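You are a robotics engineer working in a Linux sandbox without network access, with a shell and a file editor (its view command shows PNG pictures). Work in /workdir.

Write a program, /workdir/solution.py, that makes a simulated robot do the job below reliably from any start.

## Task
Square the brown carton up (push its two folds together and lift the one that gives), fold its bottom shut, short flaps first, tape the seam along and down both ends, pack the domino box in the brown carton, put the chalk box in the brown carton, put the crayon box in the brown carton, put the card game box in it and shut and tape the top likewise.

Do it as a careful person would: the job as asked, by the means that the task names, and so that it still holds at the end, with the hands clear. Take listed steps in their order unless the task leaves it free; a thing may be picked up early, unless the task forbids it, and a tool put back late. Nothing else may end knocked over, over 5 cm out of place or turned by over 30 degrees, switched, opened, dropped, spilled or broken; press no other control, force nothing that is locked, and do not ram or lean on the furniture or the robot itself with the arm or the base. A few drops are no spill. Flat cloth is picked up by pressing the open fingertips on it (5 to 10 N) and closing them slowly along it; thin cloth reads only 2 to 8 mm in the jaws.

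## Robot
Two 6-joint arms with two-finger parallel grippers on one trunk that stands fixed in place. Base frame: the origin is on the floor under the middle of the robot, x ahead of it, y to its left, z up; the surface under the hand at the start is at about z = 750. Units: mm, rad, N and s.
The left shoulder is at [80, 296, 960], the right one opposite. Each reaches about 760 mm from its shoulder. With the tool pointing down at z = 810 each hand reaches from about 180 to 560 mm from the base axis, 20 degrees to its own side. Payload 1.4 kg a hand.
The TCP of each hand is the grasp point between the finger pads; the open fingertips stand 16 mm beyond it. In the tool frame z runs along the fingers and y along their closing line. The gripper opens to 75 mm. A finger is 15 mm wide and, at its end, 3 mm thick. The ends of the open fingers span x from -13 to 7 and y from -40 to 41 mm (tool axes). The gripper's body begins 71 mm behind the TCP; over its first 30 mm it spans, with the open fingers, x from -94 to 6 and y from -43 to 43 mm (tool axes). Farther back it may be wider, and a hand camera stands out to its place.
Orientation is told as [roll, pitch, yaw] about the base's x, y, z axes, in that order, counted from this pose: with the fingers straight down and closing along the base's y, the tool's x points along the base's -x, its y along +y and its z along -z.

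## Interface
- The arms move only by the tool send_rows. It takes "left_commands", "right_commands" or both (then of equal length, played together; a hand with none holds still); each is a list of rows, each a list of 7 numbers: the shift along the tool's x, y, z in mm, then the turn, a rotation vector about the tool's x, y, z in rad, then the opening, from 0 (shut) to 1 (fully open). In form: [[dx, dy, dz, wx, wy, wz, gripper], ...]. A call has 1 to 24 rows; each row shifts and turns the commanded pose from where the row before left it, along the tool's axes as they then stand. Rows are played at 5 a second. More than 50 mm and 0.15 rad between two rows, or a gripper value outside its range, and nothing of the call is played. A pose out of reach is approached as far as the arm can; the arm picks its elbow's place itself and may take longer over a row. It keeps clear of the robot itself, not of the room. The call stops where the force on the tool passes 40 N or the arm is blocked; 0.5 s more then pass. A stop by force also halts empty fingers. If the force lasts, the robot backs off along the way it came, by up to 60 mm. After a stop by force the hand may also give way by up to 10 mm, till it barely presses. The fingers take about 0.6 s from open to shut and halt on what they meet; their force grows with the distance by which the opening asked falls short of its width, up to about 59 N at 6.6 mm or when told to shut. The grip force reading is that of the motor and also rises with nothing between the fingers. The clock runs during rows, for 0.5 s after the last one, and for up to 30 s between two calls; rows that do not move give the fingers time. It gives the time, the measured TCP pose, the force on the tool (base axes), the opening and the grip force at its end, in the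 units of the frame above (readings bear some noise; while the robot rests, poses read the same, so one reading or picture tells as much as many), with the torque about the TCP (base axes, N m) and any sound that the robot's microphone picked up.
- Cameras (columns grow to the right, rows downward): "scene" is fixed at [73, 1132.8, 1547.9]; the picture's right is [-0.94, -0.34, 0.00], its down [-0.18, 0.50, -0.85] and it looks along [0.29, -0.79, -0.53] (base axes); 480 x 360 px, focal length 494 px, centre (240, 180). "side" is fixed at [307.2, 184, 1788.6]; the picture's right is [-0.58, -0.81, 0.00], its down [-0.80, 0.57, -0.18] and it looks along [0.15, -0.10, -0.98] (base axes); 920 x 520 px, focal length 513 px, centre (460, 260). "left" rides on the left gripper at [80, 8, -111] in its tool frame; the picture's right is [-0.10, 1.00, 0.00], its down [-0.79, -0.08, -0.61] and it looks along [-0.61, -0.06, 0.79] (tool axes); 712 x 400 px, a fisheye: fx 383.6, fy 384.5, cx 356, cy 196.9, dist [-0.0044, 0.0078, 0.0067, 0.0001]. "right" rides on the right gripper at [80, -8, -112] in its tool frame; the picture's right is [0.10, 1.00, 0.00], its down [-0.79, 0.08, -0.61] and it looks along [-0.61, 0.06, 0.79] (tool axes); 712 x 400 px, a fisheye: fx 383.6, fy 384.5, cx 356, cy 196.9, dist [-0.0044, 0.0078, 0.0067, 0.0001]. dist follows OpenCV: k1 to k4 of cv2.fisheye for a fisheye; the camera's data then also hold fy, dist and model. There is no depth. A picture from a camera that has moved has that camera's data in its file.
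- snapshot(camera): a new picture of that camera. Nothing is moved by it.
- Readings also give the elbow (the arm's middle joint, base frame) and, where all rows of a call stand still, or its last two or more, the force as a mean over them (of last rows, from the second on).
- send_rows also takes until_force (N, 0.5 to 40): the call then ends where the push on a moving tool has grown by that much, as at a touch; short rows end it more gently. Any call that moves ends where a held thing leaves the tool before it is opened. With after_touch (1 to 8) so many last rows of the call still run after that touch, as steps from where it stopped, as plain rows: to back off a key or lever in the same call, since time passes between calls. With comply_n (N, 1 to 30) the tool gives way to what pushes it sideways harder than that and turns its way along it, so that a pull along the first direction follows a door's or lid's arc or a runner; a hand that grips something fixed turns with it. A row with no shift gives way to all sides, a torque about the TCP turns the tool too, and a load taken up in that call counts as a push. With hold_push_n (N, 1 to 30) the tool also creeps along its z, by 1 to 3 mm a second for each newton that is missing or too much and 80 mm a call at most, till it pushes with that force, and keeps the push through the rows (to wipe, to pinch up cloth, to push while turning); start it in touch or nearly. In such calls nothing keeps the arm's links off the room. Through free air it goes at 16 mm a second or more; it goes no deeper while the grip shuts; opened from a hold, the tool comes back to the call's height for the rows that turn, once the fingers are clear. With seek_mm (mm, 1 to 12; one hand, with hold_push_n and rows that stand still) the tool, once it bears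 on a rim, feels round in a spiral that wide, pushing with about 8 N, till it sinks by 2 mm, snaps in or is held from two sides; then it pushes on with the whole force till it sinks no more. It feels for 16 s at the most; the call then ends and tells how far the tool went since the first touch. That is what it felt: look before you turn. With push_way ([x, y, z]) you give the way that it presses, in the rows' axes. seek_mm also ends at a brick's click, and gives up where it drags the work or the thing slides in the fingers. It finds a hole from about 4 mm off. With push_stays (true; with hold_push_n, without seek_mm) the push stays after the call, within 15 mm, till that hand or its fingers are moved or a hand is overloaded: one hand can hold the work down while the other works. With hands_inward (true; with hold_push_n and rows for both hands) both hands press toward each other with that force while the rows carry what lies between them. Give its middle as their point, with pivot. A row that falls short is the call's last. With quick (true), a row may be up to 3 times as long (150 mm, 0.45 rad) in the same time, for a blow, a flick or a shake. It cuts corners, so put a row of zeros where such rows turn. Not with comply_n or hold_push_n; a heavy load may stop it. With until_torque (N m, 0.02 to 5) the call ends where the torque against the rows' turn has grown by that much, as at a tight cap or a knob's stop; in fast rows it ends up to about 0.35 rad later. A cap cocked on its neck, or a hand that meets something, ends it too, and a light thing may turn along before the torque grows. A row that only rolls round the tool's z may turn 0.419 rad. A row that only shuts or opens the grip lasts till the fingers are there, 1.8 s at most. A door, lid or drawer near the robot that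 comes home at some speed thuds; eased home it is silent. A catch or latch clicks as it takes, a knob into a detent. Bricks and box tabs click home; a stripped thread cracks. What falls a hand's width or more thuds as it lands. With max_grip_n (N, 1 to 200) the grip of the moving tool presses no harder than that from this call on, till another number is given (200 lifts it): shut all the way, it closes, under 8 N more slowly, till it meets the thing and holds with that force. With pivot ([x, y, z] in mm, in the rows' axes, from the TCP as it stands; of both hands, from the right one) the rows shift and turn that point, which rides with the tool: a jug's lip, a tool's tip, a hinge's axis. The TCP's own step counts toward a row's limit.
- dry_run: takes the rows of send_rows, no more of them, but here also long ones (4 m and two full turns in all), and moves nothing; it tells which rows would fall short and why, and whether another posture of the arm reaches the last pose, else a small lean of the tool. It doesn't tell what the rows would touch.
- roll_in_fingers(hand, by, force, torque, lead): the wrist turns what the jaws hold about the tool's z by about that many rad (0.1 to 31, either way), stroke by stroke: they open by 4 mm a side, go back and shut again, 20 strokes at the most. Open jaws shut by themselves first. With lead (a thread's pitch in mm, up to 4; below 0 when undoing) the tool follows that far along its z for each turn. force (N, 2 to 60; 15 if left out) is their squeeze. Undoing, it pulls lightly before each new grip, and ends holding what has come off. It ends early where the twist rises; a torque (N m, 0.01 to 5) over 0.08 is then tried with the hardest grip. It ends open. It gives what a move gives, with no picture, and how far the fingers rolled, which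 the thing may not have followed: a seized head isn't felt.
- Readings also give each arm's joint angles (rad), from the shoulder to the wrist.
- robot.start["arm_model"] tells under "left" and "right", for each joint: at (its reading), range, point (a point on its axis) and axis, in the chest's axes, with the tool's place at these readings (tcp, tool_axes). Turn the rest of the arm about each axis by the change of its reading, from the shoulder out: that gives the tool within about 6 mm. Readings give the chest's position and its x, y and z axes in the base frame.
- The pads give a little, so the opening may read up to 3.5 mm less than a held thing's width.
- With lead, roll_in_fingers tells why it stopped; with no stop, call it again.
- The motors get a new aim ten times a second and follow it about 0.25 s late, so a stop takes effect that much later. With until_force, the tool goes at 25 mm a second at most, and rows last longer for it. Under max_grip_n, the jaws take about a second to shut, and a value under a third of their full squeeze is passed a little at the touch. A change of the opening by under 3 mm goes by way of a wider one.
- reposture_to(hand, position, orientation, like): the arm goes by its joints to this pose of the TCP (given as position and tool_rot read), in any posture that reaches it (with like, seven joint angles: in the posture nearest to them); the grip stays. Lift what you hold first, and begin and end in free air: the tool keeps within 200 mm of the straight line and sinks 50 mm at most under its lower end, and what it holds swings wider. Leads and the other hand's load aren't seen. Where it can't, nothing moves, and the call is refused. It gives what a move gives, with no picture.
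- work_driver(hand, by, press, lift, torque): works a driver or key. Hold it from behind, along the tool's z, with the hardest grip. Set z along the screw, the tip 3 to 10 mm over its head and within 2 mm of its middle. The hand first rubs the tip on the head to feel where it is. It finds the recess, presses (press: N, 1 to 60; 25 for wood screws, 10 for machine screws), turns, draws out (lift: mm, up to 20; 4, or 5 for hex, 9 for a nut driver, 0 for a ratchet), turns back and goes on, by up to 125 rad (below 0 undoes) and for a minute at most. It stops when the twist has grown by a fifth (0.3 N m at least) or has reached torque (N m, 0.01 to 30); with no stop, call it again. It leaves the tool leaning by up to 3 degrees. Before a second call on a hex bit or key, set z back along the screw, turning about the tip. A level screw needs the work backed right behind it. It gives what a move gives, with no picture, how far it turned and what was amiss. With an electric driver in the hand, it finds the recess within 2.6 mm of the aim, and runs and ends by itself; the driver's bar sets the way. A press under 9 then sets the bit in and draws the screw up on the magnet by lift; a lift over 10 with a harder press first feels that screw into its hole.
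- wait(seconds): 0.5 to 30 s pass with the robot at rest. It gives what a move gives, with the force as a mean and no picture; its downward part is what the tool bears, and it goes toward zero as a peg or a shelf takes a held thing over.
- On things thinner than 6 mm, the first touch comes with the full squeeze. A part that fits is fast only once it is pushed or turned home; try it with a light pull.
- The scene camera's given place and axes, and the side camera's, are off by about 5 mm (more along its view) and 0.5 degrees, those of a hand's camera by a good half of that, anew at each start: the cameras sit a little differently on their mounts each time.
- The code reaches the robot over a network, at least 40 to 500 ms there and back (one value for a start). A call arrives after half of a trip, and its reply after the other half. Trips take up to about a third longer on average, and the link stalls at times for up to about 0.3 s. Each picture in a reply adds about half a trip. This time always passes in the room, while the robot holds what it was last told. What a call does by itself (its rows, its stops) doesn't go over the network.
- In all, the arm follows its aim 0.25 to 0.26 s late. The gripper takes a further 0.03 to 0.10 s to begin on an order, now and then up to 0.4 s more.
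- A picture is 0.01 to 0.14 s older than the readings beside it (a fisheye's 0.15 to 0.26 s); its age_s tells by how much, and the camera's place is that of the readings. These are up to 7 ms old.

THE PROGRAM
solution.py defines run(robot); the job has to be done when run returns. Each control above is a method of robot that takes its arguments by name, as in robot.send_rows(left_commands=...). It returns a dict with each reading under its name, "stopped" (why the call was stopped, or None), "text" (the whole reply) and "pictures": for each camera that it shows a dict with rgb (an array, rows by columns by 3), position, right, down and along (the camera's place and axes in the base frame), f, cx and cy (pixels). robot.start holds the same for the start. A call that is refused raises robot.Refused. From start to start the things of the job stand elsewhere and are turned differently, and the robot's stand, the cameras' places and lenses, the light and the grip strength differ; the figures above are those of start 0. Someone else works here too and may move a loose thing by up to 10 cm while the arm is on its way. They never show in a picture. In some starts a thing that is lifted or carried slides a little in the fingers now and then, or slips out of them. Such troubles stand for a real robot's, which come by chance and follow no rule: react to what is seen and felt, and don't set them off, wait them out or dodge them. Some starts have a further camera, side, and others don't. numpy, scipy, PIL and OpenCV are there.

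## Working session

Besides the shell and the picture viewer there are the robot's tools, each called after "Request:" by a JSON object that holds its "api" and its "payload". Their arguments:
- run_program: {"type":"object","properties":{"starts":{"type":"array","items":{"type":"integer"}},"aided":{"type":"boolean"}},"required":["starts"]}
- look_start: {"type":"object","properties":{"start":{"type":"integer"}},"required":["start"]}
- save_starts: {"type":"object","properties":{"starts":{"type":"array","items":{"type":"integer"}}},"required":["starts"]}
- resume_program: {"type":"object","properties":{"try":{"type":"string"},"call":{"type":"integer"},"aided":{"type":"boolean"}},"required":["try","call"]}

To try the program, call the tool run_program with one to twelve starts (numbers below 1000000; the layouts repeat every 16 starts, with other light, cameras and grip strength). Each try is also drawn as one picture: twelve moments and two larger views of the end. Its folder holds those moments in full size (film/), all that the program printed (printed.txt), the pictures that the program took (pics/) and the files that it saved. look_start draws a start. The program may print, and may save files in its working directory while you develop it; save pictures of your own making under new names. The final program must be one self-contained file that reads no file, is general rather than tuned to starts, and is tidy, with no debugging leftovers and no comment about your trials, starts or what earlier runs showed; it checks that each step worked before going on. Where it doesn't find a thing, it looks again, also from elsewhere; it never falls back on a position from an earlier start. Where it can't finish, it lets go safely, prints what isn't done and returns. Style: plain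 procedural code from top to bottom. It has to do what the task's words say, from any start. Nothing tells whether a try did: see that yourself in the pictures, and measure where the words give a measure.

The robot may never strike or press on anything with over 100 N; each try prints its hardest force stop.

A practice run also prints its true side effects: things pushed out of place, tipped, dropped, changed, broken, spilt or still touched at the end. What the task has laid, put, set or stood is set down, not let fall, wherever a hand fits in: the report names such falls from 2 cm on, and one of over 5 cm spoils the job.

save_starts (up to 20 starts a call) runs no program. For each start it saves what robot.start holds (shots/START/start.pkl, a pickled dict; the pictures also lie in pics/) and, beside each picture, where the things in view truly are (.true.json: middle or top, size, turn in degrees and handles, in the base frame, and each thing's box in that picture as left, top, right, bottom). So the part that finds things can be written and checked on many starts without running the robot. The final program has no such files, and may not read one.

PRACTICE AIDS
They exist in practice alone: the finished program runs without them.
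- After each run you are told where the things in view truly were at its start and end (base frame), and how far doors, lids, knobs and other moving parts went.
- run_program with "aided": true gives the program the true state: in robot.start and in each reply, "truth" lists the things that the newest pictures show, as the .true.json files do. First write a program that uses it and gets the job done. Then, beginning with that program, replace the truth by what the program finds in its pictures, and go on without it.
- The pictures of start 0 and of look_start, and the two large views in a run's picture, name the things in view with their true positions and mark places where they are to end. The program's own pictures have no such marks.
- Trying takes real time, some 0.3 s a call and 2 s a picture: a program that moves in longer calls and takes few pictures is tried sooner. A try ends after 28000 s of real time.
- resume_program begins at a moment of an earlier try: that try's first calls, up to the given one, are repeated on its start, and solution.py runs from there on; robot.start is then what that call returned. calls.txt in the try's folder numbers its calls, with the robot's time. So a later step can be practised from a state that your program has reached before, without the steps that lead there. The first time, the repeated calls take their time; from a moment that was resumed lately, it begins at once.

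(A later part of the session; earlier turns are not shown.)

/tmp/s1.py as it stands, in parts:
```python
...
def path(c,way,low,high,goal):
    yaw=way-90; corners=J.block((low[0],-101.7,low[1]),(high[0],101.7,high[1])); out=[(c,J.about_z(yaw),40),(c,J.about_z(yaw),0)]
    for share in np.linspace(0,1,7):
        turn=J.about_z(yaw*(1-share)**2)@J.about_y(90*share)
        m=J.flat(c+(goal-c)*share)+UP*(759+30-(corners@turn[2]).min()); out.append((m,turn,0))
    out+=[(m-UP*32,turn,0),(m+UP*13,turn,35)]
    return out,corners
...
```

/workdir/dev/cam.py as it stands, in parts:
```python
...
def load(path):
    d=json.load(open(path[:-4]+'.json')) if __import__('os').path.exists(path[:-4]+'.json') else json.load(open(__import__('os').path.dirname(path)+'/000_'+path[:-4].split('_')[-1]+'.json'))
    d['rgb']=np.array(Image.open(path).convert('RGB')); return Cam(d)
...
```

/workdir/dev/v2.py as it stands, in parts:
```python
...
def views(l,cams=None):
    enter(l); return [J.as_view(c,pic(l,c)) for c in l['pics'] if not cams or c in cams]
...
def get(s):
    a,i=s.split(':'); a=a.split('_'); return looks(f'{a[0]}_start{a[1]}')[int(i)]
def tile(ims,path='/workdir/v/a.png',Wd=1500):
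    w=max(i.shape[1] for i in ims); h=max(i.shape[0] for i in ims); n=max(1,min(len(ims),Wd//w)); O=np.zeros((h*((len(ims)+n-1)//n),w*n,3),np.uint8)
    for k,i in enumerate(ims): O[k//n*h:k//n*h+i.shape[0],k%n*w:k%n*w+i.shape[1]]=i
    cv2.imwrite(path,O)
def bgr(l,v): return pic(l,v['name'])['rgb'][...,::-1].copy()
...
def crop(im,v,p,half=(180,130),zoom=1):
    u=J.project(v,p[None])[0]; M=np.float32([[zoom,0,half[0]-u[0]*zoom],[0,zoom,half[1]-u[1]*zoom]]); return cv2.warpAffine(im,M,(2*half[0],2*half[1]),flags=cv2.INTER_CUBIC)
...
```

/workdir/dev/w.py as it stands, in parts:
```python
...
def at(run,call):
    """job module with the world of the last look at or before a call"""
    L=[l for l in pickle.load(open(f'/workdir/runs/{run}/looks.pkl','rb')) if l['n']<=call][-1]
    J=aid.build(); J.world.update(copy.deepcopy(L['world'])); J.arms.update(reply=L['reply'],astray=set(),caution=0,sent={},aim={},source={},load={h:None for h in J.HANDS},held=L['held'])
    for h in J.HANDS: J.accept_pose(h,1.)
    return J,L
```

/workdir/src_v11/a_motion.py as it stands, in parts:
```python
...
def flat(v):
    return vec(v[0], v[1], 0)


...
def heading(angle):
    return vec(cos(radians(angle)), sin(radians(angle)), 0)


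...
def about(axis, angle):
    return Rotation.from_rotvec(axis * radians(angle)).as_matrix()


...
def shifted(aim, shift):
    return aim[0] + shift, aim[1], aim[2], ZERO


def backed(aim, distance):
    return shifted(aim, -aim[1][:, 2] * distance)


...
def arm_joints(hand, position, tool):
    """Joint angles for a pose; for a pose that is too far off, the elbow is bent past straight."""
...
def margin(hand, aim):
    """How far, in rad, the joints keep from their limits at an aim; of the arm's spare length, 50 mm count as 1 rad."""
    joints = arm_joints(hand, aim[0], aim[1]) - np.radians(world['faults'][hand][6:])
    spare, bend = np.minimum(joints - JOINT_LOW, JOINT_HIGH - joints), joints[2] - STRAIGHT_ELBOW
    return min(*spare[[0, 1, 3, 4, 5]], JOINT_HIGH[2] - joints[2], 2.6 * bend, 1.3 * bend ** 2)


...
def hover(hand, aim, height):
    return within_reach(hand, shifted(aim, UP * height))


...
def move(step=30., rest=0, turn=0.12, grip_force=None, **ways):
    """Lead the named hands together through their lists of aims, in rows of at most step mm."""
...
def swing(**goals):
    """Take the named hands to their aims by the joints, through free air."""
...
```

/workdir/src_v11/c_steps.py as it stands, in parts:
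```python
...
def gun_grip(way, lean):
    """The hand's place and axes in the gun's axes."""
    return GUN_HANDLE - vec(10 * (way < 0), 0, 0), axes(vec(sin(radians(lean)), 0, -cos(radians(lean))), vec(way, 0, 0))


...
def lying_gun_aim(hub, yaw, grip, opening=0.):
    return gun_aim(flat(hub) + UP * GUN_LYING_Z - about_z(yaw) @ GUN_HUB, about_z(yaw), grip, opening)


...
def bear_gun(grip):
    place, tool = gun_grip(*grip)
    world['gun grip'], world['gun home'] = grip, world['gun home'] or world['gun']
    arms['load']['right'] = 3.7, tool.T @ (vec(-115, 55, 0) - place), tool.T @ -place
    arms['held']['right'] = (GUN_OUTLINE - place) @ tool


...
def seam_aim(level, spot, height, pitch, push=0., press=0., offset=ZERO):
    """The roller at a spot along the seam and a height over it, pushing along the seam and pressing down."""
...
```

```bash
cd /workdir && for r in 069_start148 069_start155; do echo $r; grep -n -E "thud|stopped" runs/$r/trace.txt | cut -c1-330; done; sed -n 1,60p dev/w.py; cat dev/ed.py; cat dev/t_gun.py
```

```text
069_start148
154:227 t359 apply_tape:875<tape_seam:897 r[-7 -221 -132 F 0 -0 0 w0] | C 401 23 880 top -0.00 -0.00 -1.00 az 152 th 89 b 88 88 53 53 t 0 ? ? 0 heard: thud stopped in row 14 (right hand): the held thing left the tool; the commanded pose is now the measured one
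069_start155
348:501 t752 apply_tape:875<tape_seam:897 r[-43 -271 -125 F -1 -0 -1 w0] | C 407 19 811 top 0.00 0.00 1.00 az 150 th 89 b ? ? ? ? t 88 88 53 53 stopped in row 9 (right hand): the held thing left the tool; the commanded pose is now the measured one
import sys,pickle,copy; sys.path.insert(0,'/workdir/dev')
import aid, numpy as np
def at(run,call):
    """job module with the world of the last look at or before a call"""
    L=[l for l in pickle.load(open(f'/workdir/runs/{run}/looks.pkl','rb')) if l['n']<=call][-1]
    J=aid.build(); J.world.update(copy.deepcopy(L['world'])); J.arms.update(reply=L['reply'],astray=set(),caution=0,sent={},aim={},source={},load={h:None for h in J.HANDS},held=L['held'])
    for h in J.HANDS: J.accept_pose(h,1.)
    return J,L
class Ed:
    def __init__(s,f): s.f='/workdir/'+f; s.s=open(s.f).read()
    def rep(s,a,b,n=1):
        assert s.s.count(a)>=1,a
        assert n==0 or s.s.count(a)==n,('count',s.s.count(a),a)
        s.s=s.s.replace(a,b)
    def between(s,a,b,new):
        i=s.s.index(a); j=s.s.index(b,i) if b else len(s.s); s.s=s.s[:i]+new+s.s[j:]
    def save(s): open(s.f,'w').write(s.s)
import sys,io,contextlib; sys.path.insert(0,'/workdir/dev')
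from fake2 import *
import aid,collections
os.makedirs('/tmp/fk',exist_ok=True); os.chdir('/tmp/fk')
rng=np.random.default_rng(int(sys.argv[1])); N=collections.Counter()
for k in range(int(sys.argv[2])):
    a=str(rng.integers(16)); os.environ['LAY']=a; r=Fake2(pickle.load(open(f'/workdir/shots/{a}/start.pkl','rb'))); info={}
    def patch(J,spy):
        W=J.world
        def step():
            J.prepare(); W['gun home']=W['gun']; W['boxes']={}; W['flaps'][J.UPRIGHT_Z]=J.SHUT; J.note_carton(J.UPRIGHT_Z,[*W['spot'][:2],153,89,*J.SHUT]); J.withdraw(*J.HANDS)
            while 1:
                g=J.vec(rng.uniform(380,570),W['gun'][0][1]+rng.uniform(-40,170),0),rng.uniform(-40,170)
                if min(J.gap(J.outline(*x),W['footprint']) for x in J.gun_areas(*g))>15: break
            W['gun']=info['g']=g; info['t']=r.t; J.put_gun_back()
        J.JOB[:]=[('x',step)]
    out=io.StringIO()
    with contextlib.redirect_stdout(out): aid.make(True,None,None,patch)(r)
    L=[l.strip() for l in out.getvalue().split('\n') if l.strip().startswith(('FAKE','#','Gave'))]
    N[bool(L),any(l.startswith('Gave') for l in L)]+=1
    if L: print(a,info['g'][0][:2].round(),round(info['g'][1]),round(r.t-info['t']),[l[:110] for l in dict.fromkeys(L)][:3])
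print(N)
```

```bash
cd /workdir && cat > dev/t_path.py <<'EOF'
import sys; sys.path.insert(0,'/workdir/dev')
from w import *
np.set_printoptions(precision=0,suppress=True,linewidth=200)
for run,call,level in (('069_start148',226,880.),('069_start155',500,811.3)):
    J,L=at(run,call); W=J.world
    print(run,'gun',W['gun'],'home',W['gun home'],'carton',W['carton'],'board',W['board'],W['bulk'])
    level=W['posture']
    rows=[]
    def play(r,g):
        for h in r:
            J.arms['aim'][h]=r[h][-1]
            if h=='right': rows.extend(r[h])
        return True
    J.play=play; J.regain_pose=lambda h:None
    J.arms['aim']['right']=J.shifted(J.lying_gun_aim(*W['gun'],J.TAPING_GRIP),J.UP*45); J.bear_gun(J.TAPING_GRIP)
    J.move(step=25,right=[J.hover('right',J.arms['aim']['right'],90)])
    n=len(rows)
    J.swing(right=J.seam_aim(level,-160,75,80))
    place,tool=J.gun_grip(*J.TAPING_GRIP)
    for i,a in enumerate(rows):
        G=a[1]@tool.T; roller=a[0]-G@place
        print(i-n+1,'tcp',a[0],'hub',roller+G@J.GUN_HUB,'roller',roller,'gz',np.round(G[:,2]*100),'j',np.degrees(J.arm_joints('right',*a[:2])))
EOF
python3 dev/t_path.py
```

```text
069_start148 gun (array([ 527., -268.,    0.]), np.float64(61.69023565232266)) home (array([ 427., -243.,    0.]), np.float64(-0.7156901804158657)) carton (array([399.,  25.,   0.]), np.float64(151.8915861993275)) board (array([390., 110.,   0.]), np.float64(-0.10937738758053048)) (array([399.,  25.,   0.]), np.float64(151.8915861993275), array([204., 144.]), np.float64(974.4342846089866))
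-3 tcp [ 509. -355.  850.] hub [ 527. -268.  854.] roller [ 630. -199.  854.] gz [ -0.  -0. 100.] j [-18.  40.  84.  53. -15. 101.]
-2 tcp [ 509. -355.  873.] hub [ 527. -268.  876.] roller [ 630. -199.  876.] gz [ -0.  -0. 100.] j [-18.  38.  82.  57. -15. 101.]
-1 tcp [ 509. -355.  896.] hub [ 527. -268.  898.] roller [ 630. -199.  898.] gz [ -0.  -0. 100.] j [-18.  37.  79.  61. -15. 101.]
0 tcp [ 509. -355.  918.] hub [ 527. -268.  921.] roller [ 630. -199.  921.] gz [ -0.  -0. 100.] j [-18.  36.  75.  66. -15. 101.]
1 tcp [ 507. -396.  925.] hub [ 527. -309.  928.] roller [ 632. -243.  933.] gz [ -5.   1. 100.] j [-23.  36.  75.  65. -15.  97.]
2 tcp [ 511. -409.  939.] hub [ 524. -321.  941.] roller [ 622. -246.  953.] gz [-15.   3.  99.] j [-25.  35.  73.  63. -17.  90.]
3 tcp [ 517. -411.  951.] hub [ 521. -323.  950.] roller [ 609. -237.  967.] gz [-23.   5.  97.] j [-25.  34.  73.  61. -18.  84.]
4 tcp [ 523. -409.  962.] hub [ 518. -321.  958.] roller [ 596. -226.  978.] gz [-31.   6.  95.] j [-25.  34.  72.  60. -19.  79.]
5 tcp [ 529. -405.  973.] hub [ 515. -318.  965.] roller [ 581. -215.  986.] gz [-39.   6.  92.] j [-24.  33.  71.  58. -20.  73.]
6 tcp [ 534. -399.  984.] hub [ 513. -314.  971.] roller [ 567. -204.  991.] gz [-46.   6.  89.] j [-24.  32.  70.  57. -21.  68.]
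7 tcp [ 540. -392.  995.] hub [ 511. -311.  975.] roller [ 552. -195.  994.] gz [-53.   5.  85.] j [-23.  32.  69.  55. -23.  62.]
8 tcp [ 545. -384. 1005.] hub [ 510. -307.  980.] roller [ 538. -187.  995.] gz [-59.   3.  80.] j [-22.  31.  68.  54. -24.  57.]
9 tcp [ 550. -376. 1016.] hub [ 509. -304.  983.] roller [ 524. -181.  994.] gz [-65.   1.  76.] j [-20.  31.  68.  52. -25.  52.]
10 tcp [ 555. -366. 1026.] hub [ 510. -300.  987.] roller [ 512. -176.  992.] gz [-70.  -2.  71.] j [-19.  30.  67.  51. -26.  47.]
11 tcp [ 560. -356. 1036.] hub [ 512. -297.  990.] roller [ 502. -173.  988.] gz [-75.  -5.  66.] j [-18.  29.  66.  49. -27.  42.]
12 tcp [ 565. -345. 1047.] hub [ 515. -293.  994.] roller [ 493. -172.  984.] gz [-79.  -9.  61.] j [-17.  29.  65.  48. -28.  37.]
13 tcp [ 569. -333. 1057.] hub [ 519. -290.  998.] roller [ 487. -171.  979.] gz [-82. -13.  55.] j [-15.  28.  65.  47. -29.  32.]
14 tcp [ 573. -320. 1068.] hub [ 524. -285. 1003.] roller [ 483. -172.  974.] gz [-85. -18.  50.] j [-13.  28.  64.  45. -30.  27.]
15 tcp [ 577. -307. 1079.] hub [ 530. -280. 1009.] roller [ 481. -172.  970.] gz [-87. -23.  44.] j [-12.  27.  63.  44. -31.  22.]
16 tcp [ 580. -292. 1090.] hub [ 537. -274. 1015.] roller [ 482. -173.  966.] gz [-87. -29.  39.] j [-10.  27.  62.  43. -31.  18.]
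17 tcp [ 583. -277. 1102.] hub [ 545. -266. 1022.] roller [ 485. -174.  964.] gz [-87. -35.  34.] j [ -8.  26.  62.  41. -32.  13.]
18 tcp [ 585. -260. 1114.] hub [ 553. -257. 1031.] roller [ 491. -174.  962.] gz [-87. -41.  29.] j [ -6.  26.  61.  40. -33.   8.]
19 tcp [ 586. -242. 1126.] hub [ 561. -246. 1041.] roller [ 499. -172.  963.] gz [-85. -47.  24.] j [ -4.  25.  60.  39. -34.   4.]
20 tcp [ 587. -222. 1138.] hub [ 570. -233. 1052.] roller [ 509. -169.  965.] gz [-82. -53.  19.] j [ -2.  25.  59.  37. -35.  -1.]
21 tcp [ 586. -201. 1151.] hub [ 578. -217. 1064.] roller [ 519. -162.  969.] gz [-79. -60.  15.] j [  0.  24.  59.  36. -36.  -5.]
22 tcp [ 583. -178. 1164.] hub [ 585. -198. 1077.] roller [ 531. -152.  975.] gz [-75. -66.  10.] j [  3.  24.  58.  35. -37. -10.]
23 tcp [ 578. -151. 1177.] hub [ 589. -174. 1092.] roller [ 541. -138.  983.] gz [-69. -72.   7.] j [  6.  23.  57.  34. -38. -14.]
24 tcp [ 570. -121. 1189.] hub [ 591. -145. 1107.] roller [ 550. -117.  993.] gz [-63. -78.   3.] j [  9.  23.  57.  33. -39. -18.]
25 tcp [ 557.  -84. 1200.] hub [ 587. -108. 1120.] roller [ 552.  -86. 1003.] gz [-55. -84.   1.] j [ 14.  22.  56.  32. -39. -22.]
26 tcp [ 540.  -47. 1205.] hub [ 574.  -69. 1126.] roller [ 540.  -51. 1007.] gz [-47. -88.  -0.] j [ 18.  22.  56.  31. -40. -23.]
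069_start155 gun (array([ 545., -333.,    0.]), np.float64(52.13291853587625)) home (array([ 532., -294.,    0.]), np.float64(-0.5644592666385844)) carton (array([408.,  19.,   0.]), np.float64(149.95686288169557)) board (array([491.,  59.,   0.]), np.float64(0.016401174647642788)) (array([408.,  19.,   0.]), np.float64(149.95686288169557), array([206., 146.]), np.float64(905.9931822038071))
-3 tcp [ 513. -416.  850.] hub [ 545. -333.  854.] roller [ 658. -282.  854.] gz [ -0.  -0. 100.] j [-25.  42.  80.  54. -15. 104.]
-2 tcp [ 513. -416.  873.] hub [ 545. -333.  876.] roller [ 658. -282.  876.] gz [ -0.  -0. 100.] j [-25.  41.  78.  58. -15. 104.]
-1 tcp [ 513. -416.  896.] hub [ 545. -333.  898.] roller [ 658. -282.  898.] gz [ -0.  -0. 100.] j [-25.  40.  75.  62. -15. 104.]
0 tcp [ 513. -416.  918.] hub [ 545. -333.  921.] roller [ 658. -282.  921.] gz [ -0.  -0. 100.] j [-25.  39.  71.  67. -15. 104.]
1 tcp [ 505. -455.  923.] hub [ 539. -373.  927.] roller [ 653. -324.  931.] gz [ -5.   2. 100.] j [-30.  38.  71.  66. -15. 100.]
2 tcp [ 506. -465.  933.] hub [ 533. -380.  936.] roller [ 641. -321.  948.] gz [-14.   5.  99.] j [-31.  37.  71.  63. -17.  93.]
3 tcp [ 511. -465.  942.] hub [ 528. -378.  942.] roller [ 629. -308.  959.] gz [-22.   8.  97.] j [-31.  36.  72.  60. -18.  87.]
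4 tcp [ 516. -461.  950.] hub [ 524. -373.  947.] roller [ 616. -292.  968.] gz [-29.   9.  95.] j [-31.  35.  72.  58. -19.  82.]
5 tcp [ 521. -455.  958.] hub [ 521. -366.  951.] roller [ 603. -276.  973.] gz [-36.  11.  93.] j [-30.  34.  73.  55. -20.  76.]
6 tcp [ 527. -448.  966.] hub [ 518. -360.  954.] roller [ 588. -260.  976.] gz [-43.  11.  89.] j [-29.  33.  73.  53. -21.  71.]
7 tcp [ 532. -439.  973.] hub [ 515. -354.  956.] roller [ 574. -246.  977.] gz [-50.  11.  86.] j [-28.  32.  73.  51. -22.  66.]
8 tcp [ 537. -430.  980.] hub [ 513. -347.  958.] roller [ 559. -233.  975.] gz [-56.  10.  82.] j [-27.  31.  74.  49. -23.  61.]
9 tcp [ 543. -420.  988.] hub [ 512. -342.  958.] roller [ 545. -223.  972.] gz [-62.   8.  78.] j [-26.  30.  74.  46. -24.  56.]
10 tcp [ 548. -409.  995.] hub [ 512. -336.  959.] roller [ 532. -214.  968.] gz [-68.   6.  73.] j [-24.  30.  74.  44. -25.  51.]
11 tcp [ 553. -397. 1002.] hub [ 512. -331.  960.] roller [ 520. -207.  962.] gz [-73.   3.  68.] j [-23.  29.  75.  42. -26.  46.]
12 tcp [ 558. -385. 1009.] hub [ 514. -325.  961.] roller [ 509. -201.  955.] gz [-77.  -0.  63.] j [-21.  28.  75.  40. -27.  41.]
13 tcp [ 563. -372. 1017.] hub [ 517. -320.  962.] roller [ 501. -198.  948.] gz [-81.  -4.  58.] j [-20.  27.  76.  38. -28.  36.]
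14 tcp [ 567. -359. 1024.] hub [ 521. -315.  963.] roller [ 494. -195.  941.] gz [-84.  -9.  53.] j [-18.  26.  76.  36. -28.  31.]
15 tcp [ 572. -345. 1032.] hub [ 526. -309.  965.] roller [ 490. -194.  933.] gz [-87. -14.  48.] j [-16.  25.  76.  34. -29.  27.]
16 tcp [ 576. -330. 1040.] hub [ 532. -302.  968.] roller [ 488. -193.  927.] gz [-88. -19.  42.] j [-14.  25.  77.  32. -30.  22.]
17 tcp [ 579. -314. 1048.] hub [ 539. -294.  971.] roller [ 489. -193.  920.] gz [-89. -25.  37.] j [-12.  24.  77.  30. -31.  17.]
18 tcp [ 583. -297. 1057.] hub [ 546. -286.  976.] roller [ 492. -192.  915.] gz [-89. -31.  32.] j [-10.  23.  77.  28. -32.  13.]
19 tcp [ 585. -279. 1065.] hub [ 555. -275.  982.] roller [ 498. -191.  912.] gz [-89. -37.  27.] j [ -8.  22.  78.  26. -33.   8.]
20 tcp [ 587. -259. 1074.] hub [ 563. -263.  989.] roller [ 505. -188.  910.] gz [-87. -44.  23.] j [ -6.  21.  78.  24. -34.   4.]
21 tcp [ 588. -238. 1084.] hub [ 572. -249.  997.] roller [ 514. -183.  909.] gz [-85. -50.  18.] j [ -4.  21.  78.  22. -35.  -1.]
22 tcp [ 588. -216. 1094.] hub [ 580. -232. 1007.] roller [ 525. -176.  911.] gz [-81. -57.  14.] j [ -1.  20.  79.  20. -36.  -5.]
23 tcp [ 586. -191. 1104.] hub [ 587. -211. 1017.] roller [ 536. -165.  914.] gz [-77. -63.  10.] j [  2.  19.  79.  18. -36. -10.]
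24 tcp [ 582. -164. 1114.] hub [ 592. -187. 1029.] roller [ 546. -149.  920.] gz [-72. -70.   6.] j [  5.  18.  79.  16. -37. -14.]
25 tcp [ 574. -132. 1124.] hub [ 595. -157. 1041.] roller [ 554. -127.  927.] gz [-65. -76.   3.] j [  8.  18.  79.  15. -38. -18.]
26 tcp [ 562.  -95. 1133.] hub [ 591. -119. 1052.] roller [557. -97. 935.] gz [-57. -82.   1.] j [ 13.  17.  80.  13. -39. -21.]
27 tcp [ 546.  -57. 1136.] hub [ 579.  -80. 1057.] roller [546. -61. 939.] gz [-50. -87.   0.] j [ 17.  17.  80.  13. -39. -23.]
```

```bash
cd /workdir && ls runs/069_start148 runs/069_start148/film | head -40; cat runs/069_start148/printed.txt | tail -5; cat dev/v2.py | head -60
```

```text
runs/069_start148:
calls.txt
film
film.png
looks.pkl
marks.pkl
pics
printed.txt
solution.py
trace.txt
vis.txt

runs/069_start148/film:
00_0s.png
01_49s.png
02_90s.png
03_114s.png
04_148s.png
05_242s.png
06_307s.png
07_368s.png
08_387s.png
09_425s.png
10_470s.png
11_497s.png
Gave up (the tape gun does not lie in its place). Not done: tape the bottom; turn the carton upright; pack the domino box; pack the chalk box; pack the crayon box; pack the card game box; fold the top shut; tape the top; put the tape gun back; end
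t 496.9 cpu 57 MB 302 C 401 22 880 top -0.00 -0.00 -1.00 az 152 th 89 b 88 88 53 53 t 0 ? 1 0
"""vision harness for runs from 053 on"""
import sys,pickle,glob,copy,time,os
sys.path.insert(0,'/workdir/dev')
import numpy as np,cv2,aid,lay,steps,lib
from kin import *
J=aid.build(); W=J.world; UP=J.UP; ZERO=J.ZERO; fmt=aid.fmt
RUNS=sorted(r for r in (f.split('/')[-2] for f in glob.glob('/workdir/runs/*/looks.pkl')) if r>'054')
_c={}
def looks(run):
    if run not in _c:
        _c[run]=pickle.load(open(f'/workdir/runs/{run}/looks.pkl','rb'))
        files=sorted((f for f in glob.glob(f'/workdir/runs/{run}/pics/*.png') if not f.split('/')[-1].startswith('000_')),key=lambda f:int(f.split('/')[-1].split('_')[0]))
        for i,l in enumerate(_c[run]):
            l['run']=run; l['i']=i
            for c,p in l['pics'].items():
                p['file']=files.pop(0) if files else None
                assert p['file'] is None or p['file'].endswith(c+'.png'),(run,i,c,p['file'])
    return _c[run]
def pic(l,c):
    p=l['pics'][c]; return {**p,'rgb':cv2.imread(p['file'])[...,::-1].copy()}
def enter(l):
    J.arms.update(reply=l['reply'],held=l['held'],load={'left':None,'right':None},cameras=list(l['pics'])); W.clear(); W.update(copy.deepcopy(l['world']))
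def views(l,cams=None):
    enter(l); return [J.as_view(c,pic(l,c)) for c in l['pics'] if not cams or c in cams]
def each(tag,runs=None):
    for run in runs or RUNS:
        for l in looks(run):
            if l['tag'].startswith(tag) or ('<'+tag) in l['tag']: yield l
def nm(l): return f"{l['run'][:3]}_{l['run'].split('start')[1]}:{l['i']}"
def get(s):
    a,i=s.split(':'); a=a.split('_'); return looks(f'{a[0]}_start{a[1]}')[int(i)]
def tile(ims,path='/workdir/v/a.png',Wd=1500):
    w=max(i.shape[1] for i in ims); h=max(i.shape[0] for i in ims); n=max(1,min(len(ims),Wd//w)); O=np.zeros((h*((len(ims)+n-1)//n),w*n,3),np.uint8)
    for k,i in enumerate(ims): O[k//n*h:k//n*h+i.shape[0],k%n*w:k%n*w+i.shape[1]]=i
    cv2.imwrite(path,O)
def bgr(l,v): return pic(l,v['name'])['rgb'][...,::-1].copy()
def wire(im,v,faces,col=(255,0,255)):
    for f in faces:
        for a,b in zip(f,np.roll(f,1,0)):
            uv=J.project(v,np.linspace(a,b,12))
            if np.abs(uv).max()<3000: cv2.polylines(im,[np.round(uv*16).astype(np.int32)],False,col,1,cv2.LINE_AA,4)
    return im
def crop(im,v,p,half=(180,130),zoom=1):
    u=J.project(v,p[None])[0]; M=np.float32([[zoom,0,half[0]-u[0]*zoom],[0,zoom,half[1]-u[1]*zoom]]); return cv2.warpAffine(im,M,(2*half[0],2*half[1]),flags=cv2.INTER_CUBIC)
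def tbox(l,n): t=l['alltruth'][n]; return J.flat(t['centre']),t['yaw']
def tcarton(l): return aid.true_carton(J,l['truth'],l['alltruth'])
def err(got,true,per=180): return V(*(got[0]-true[0])[:2],J.wrapped(got[1]-true[1],per))
```

View /workdir/runs/069_start148/film.png

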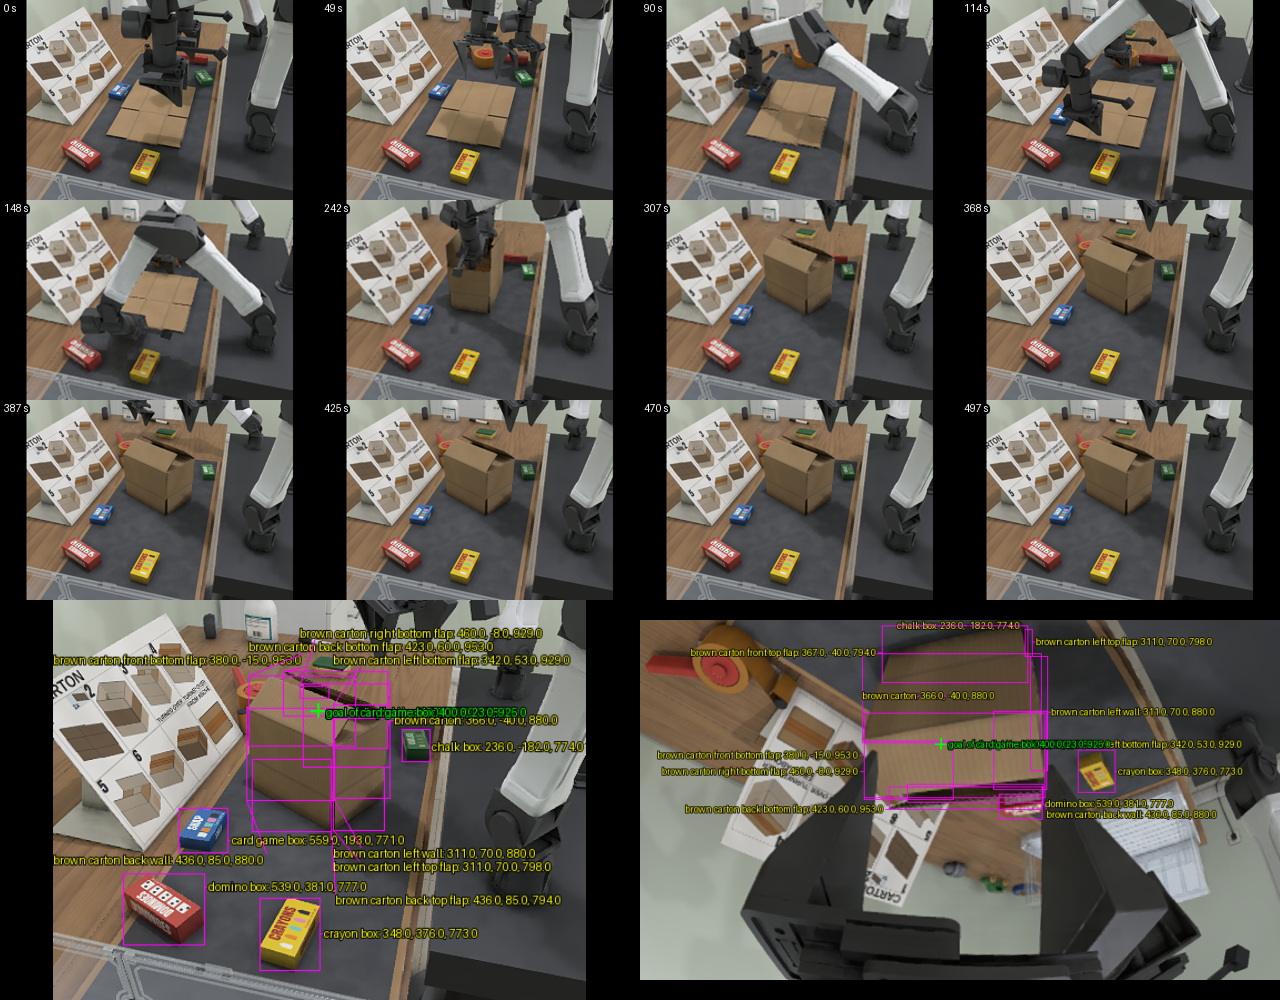

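```bash
cd /workdir && grep -A3 -E "^(226|227|228) " runs/069_start148/trace.txt | cut -c1-260 | head -8; echo; grep -A4 -E "^(501) " runs/069_start155/trace.txt | cut -c1-260; echo; grep -A4 -E "^(509) " runs/067_start129/trace.txt | cut -c1-260; cat shots/4/pics/*side.true.json | python3 -c "
import json,sys
d=json.load(sys.stdin)
for t in (d if isinstance(d,list) else d['things']): print({k:v for k,v in t.items() if k in('name','centre','size','yaw','top','handles')})" | grep -v flap | cut -c1-260
```

```text
226 t356 apply_tape:874<tape_seam:897 r[-2 2 -6 F -1 1 -5 w22] | C 401 22 880 top -0.00 -0.00 -1.00 az 152 th 89 b 88 88 53 53 t 0 ? ? ? 
227 t359 apply_tape:875<tape_seam:897 r[-7 -221 -132 F 0 -0 0 w0] | C 401 23 880 top -0.00 -0.00 -1.00 az 152 th 89 b 88 88 53 53 t 0 ? ? 0 heard: thud stopped in row 14 (right hand): the held thing left the tool; the commanded pose is now the measured one
228 t360 back_off:9<tape_seam:897 l[0 -1 -1 F 1 0 0 w75] | C 401 23 880 top -0.00 -0.00 -1.00 az 152 th 89 b 88 88 53 53 t 0 ? ? 0 
229 t361 back_off:9<tape_seam:897 r[1 0 -1 F -0 1 0 w19] | C 401 23 880 top -0.00 -0.00 -1.00 az 152 th 89 b 88 88 53 53 t 0 ? ? 0 red  654 -325 780 y121 t2 
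230 t362 REPOSTURE back_off:15<tape_seam:897 l[0 0 -1 F -0 0 1 w75] | C 401 23 880 top -0.00 -0.00 -1.00 az 152 th 89 b 88 88 53 53 t 0 ? ? 0 
231 t363 REPOSTURE back_off:15<tape_seam:897 r[-0 0 -1 F -0 1 -0 w19] | C 401 23 880 top -0.00 -0.00 -1.00 az 152 th 89 b 88 88 53 53 t 0 ? ? 0 

501 t752 apply_tape:875<tape_seam:897 r[-43 -271 -125 F -1 -0 -1 w0] | C 407 19 811 top 0.00 0.00 1.00 az 150 th 89 b ? ? ? ? t 88 88 53 53 stopped in row 9 (right hand): the held thing left the tool; the commanded pose is now the measured one
502 t753 back_off:9<tape_seam:897 l[1 -2 2 F 0 0 0 w74] | C 407 19 811 top 0.00 0.00 1.00 az 150 th 89 b ? ? ? ? t 88 88 53 53 
503 t754 back_off:9<tape_seam:897 r[0 0 -0 F 0 -0 -0 w19] | C 407 19 811 top 0.00 0.00 1.00 az 150 th 89 b ? ? ? ? t 88 88 53 53 red  515 -576 779 y48 t0 
504 t755 REPOSTURE back_off:15<tape_seam:897 l[0 -1 0 F 0 0 1 w74] | C 407 19 811 top 0.00 0.00 1.00 az 150 th 89 b ? ? ? ? t 88 88 53 53 
505 t757 back_off:14<tape_seam:897 r[0 1 0 F -1 1 -1 w19] | C 407 19 811 top 0.00 0.00 1.00 az 150 th 89 b ? ? ? ? t 88 88 53 53 

509 t926 put_gun_down:779<apply_tape:876 r[30 24 29 F 1 -0 -1 w0] | C 409 -4 811 top 0.00 0.00 1.00 az 150 th 89 b ? ? ? ? t 90 90 90 90 heard: thud stopped in row 24 (right hand): the held thing left the tool; the commanded pose is now the measured one
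510 t927 back_off:9<tape_seam:895 l[4 3 -0 F 0 -0 -0 w75] | C 409 -4 811 top 0.00 0.00 1.00 az 150 th 89 b ? ? ? ? t 90 90 90 90 
511 t928 back_off:9<tape_seam:895 r[0 0 1 F -1 1 -0 w19] | C 409 -4 811 top 0.00 0.00 1.00 az 150 th 89 b ? ? ? ? t 90 90 90 90 red  551 -334 788 y120 t0 
512 t929 REPOSTURE back_off:15<tape_seam:895 l[0 -0 -0 F -0 0 0 w75] | C 409 -4 811 top 0.00 0.00 1.00 az 150 th 89 b ? ? ? ? t 90 90 90 90 
513 t931 back_off:14<tape_seam:895 r[1 -1 -3 F -1 0 -1 w19] | C 409 -4 811 top 0.00 0.00 1.00 az 150 th 89 b ? ? ? ? t 90 90 90 90 
{'name': 'brown carton', 'centre': [390.0, 180.0, 761.0], 'size': [200.0, 101.0, 4.0], 'yaw': -90.0}
{'name': 'domino box', 'centre': [539.0, 381.0, 777.0], 'size': [115.0, 46.0, 36.0], 'yaw': -23.0}
{'name': 'brown carton inside', 'top': [345.0, 180.0, 832.0], 'size': [188.0, 128.0], 'yaw': -90.0}
{'name': 'chalk box', 'centre': [247.0, -127.0, 774.0], 'size': [85.0, 45.0, 30.0], 'yaw': -58.0}
{'name': 'crayon box', 'centre': [348.0, 376.0, 773.0], 'size': [95.0, 50.0, 28.0], 'yaw': -96.0}
{'name': 'card game box', 'centre': [550.0, 43.0, 771.0], 'size': [82.0, 54.0, 24.0], 'yaw': -99.0}
{'name': 'brown carton back wall', 'centre': [390.0, 40.0, 770.0]}
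{'name': 'brown carton left wall', 'centre': [390.0, 210.0, 767.0]}
{'name': 'black work board', 'centre': [390.0, 110.0, 754.0], 'size': [880.0, 400.0, 9.0], 'yaw': -90.0}
{'name': 'red tape gun', 'centre': [398.0, -250.0, 788.0], 'size': [307.0, 125.0, 58.0], 'yaw': 0.0, 'handles': [[305.0, -267.0, 788.0]]}
```

```bash
cd /workdir && cat > dev/t_far.py <<'EOF'
import sys; sys.path.insert(0,'/workdir/dev')
from w import *
J,L=at('069_start148',240); W=J.world
for h in J.HANDS: W['faults'][h]=np.zeros(12)
def aim(hub,yaw,way,lean,tilt):
    a=J.lying_gun_aim(hub,yaw,(way,lean))
    return (a[0]-J.UP*9,J.about(J.heading(yaw),tilt)@a[1],0.,J.ZERO)
def m(a): return min(J.margin('right',a),J.margin('right',J.backed(a,45))+0.06)
print('rel  ',*[f'{d:>11}' for d in range(500,700,25)])
for rel in range(-180,180,20):
    row=[]
    for d in range(500,700,25):
        hub=J.vec(60+d,-300,0); best='-'
        for t in sorted(range(-50,51,5),key=abs):
            ok=[(abs(lean),way,lean) for way in(1,-1) for lean in range(-35,36,5) if lean*way<=20 and m(aim(hub,rel,way,lean,t))>0.05]
            if ok: _,way,lean=min(ok); best=f'{way},{lean},t{t}'; break
        row.append(best)
    print(f'{rel:5}',*[f'{r:>11}' for r in row])
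print(W['gun'])
EOF
python3 dev/t_far.py
python3 - <<'EOF'
import sys; sys.path.insert(0,'/workdir/dev')
from v2 import *
ims=[]
for s in ('069_148:26','069_155:53'):
    l=get(s); print(l['tag'],l['n'],list(l['pics']))
    for v in views(l):
        if v['name'] in('right','side'): ims.append(crop(bgr(l,v),v,J.flat(l['alltruth']['red tape gun']['centre'])+UP*780,(370,260),2 if v['name']=='side' else 1.3))
tile(ims)
EOF
```

```text
rel           500         525         550         575         600         625         650         675
 -180    1,-25,t0    1,-30,t0  1,-35,t-15           -           -           -           -           -
 -160    1,-25,t0    1,-30,t0    1,-35,t0   1,-35,t20           -           -           -           -
 -140    1,-20,t0    1,-25,t0    1,-35,t0    1,-35,t5   1,-35,t20   1,-35,t30   1,-35,t50           -
 -120    1,-10,t0    1,-20,t0    1,-30,t0    1,-35,t5   1,-30,t15   1,-35,t20   1,-35,t30   1,-35,t40
 -100     -1,0,t0     -1,0,t0   -1,-10,t0   -1,-15,t5  -1,-20,t10    -1,0,t20  -1,-10,t25   1,-35,t30
  -80     -1,0,t0     -1,0,t0     -1,0,t0     -1,0,t5    -1,0,t10    -1,0,t15    1,-5,t20    -1,0,t30
  -60     -1,0,t0     -1,0,t0     -1,0,t0      1,0,t0      1,0,t0     1,15,t0     1,20,t5    1,10,t15
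  -40     -1,0,t0     -1,0,t0     -1,0,t0     -1,0,t0     -1,5,t0    -1,15,t0    -1,25,t0    -1,30,t0
  -20     -1,0,t0     -1,0,t0     -1,0,t0     -1,0,t0     -1,5,t0    -1,10,t0    -1,20,t0    -1,25,t0
    0     -1,0,t0     -1,0,t0     -1,0,t0     -1,0,t0     -1,5,t0    -1,15,t0    -1,20,t0    -1,25,t0
   20     -1,0,t0     -1,0,t0     -1,0,t0     -1,5,t0    -1,10,t0    -1,15,t0    -1,25,t0    -1,30,t0
   40     -1,0,t0     -1,0,t0     -1,5,t0    -1,10,t0    -1,20,t0    -1,30,t0    -1,35,t0  -1,35,t-10
   60     -1,0,t0     -1,0,t0      1,0,t0     1,15,t0   -1,35,t-5    1,5,t-15   1,15,t-20  -1,35,t-25
   80     -1,0,t0    -1,0,t-5   -1,0,t-10    1,0,t-15   -1,0,t-25   -1,0,t-30   -1,0,t-35   1,-5,t-40
  100   -1,-10,t0  -1,-15,t-5  1,-35,t-10   -1,0,t-20 -1,-10,t-25  1,-35,t-30  -1,-5,t-40   -1,0,t-50
  120    1,-30,t0   1,-30,t-5  1,-35,t-10  1,-30,t-20  1,-35,t-25  1,-35,t-35 -1,-20,t-45           -
  140    1,-30,t0    1,-35,t0  1,-35,t-10  1,-35,t-20  1,-35,t-35  1,-35,t-50           -           -
  160    1,-25,t0    1,-35,t0  1,-35,t-10  1,-35,t-30           -           -           -           -
(array([ 527.2, -268.4,    0. ]), np.float64(61.69023565232266))
see_carton<tape_seam<run 246 ['left', 'right', 'scene', 'side']
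see_carton<tape_seam<run 521 ['left', 'right', 'scene', 'side']
```

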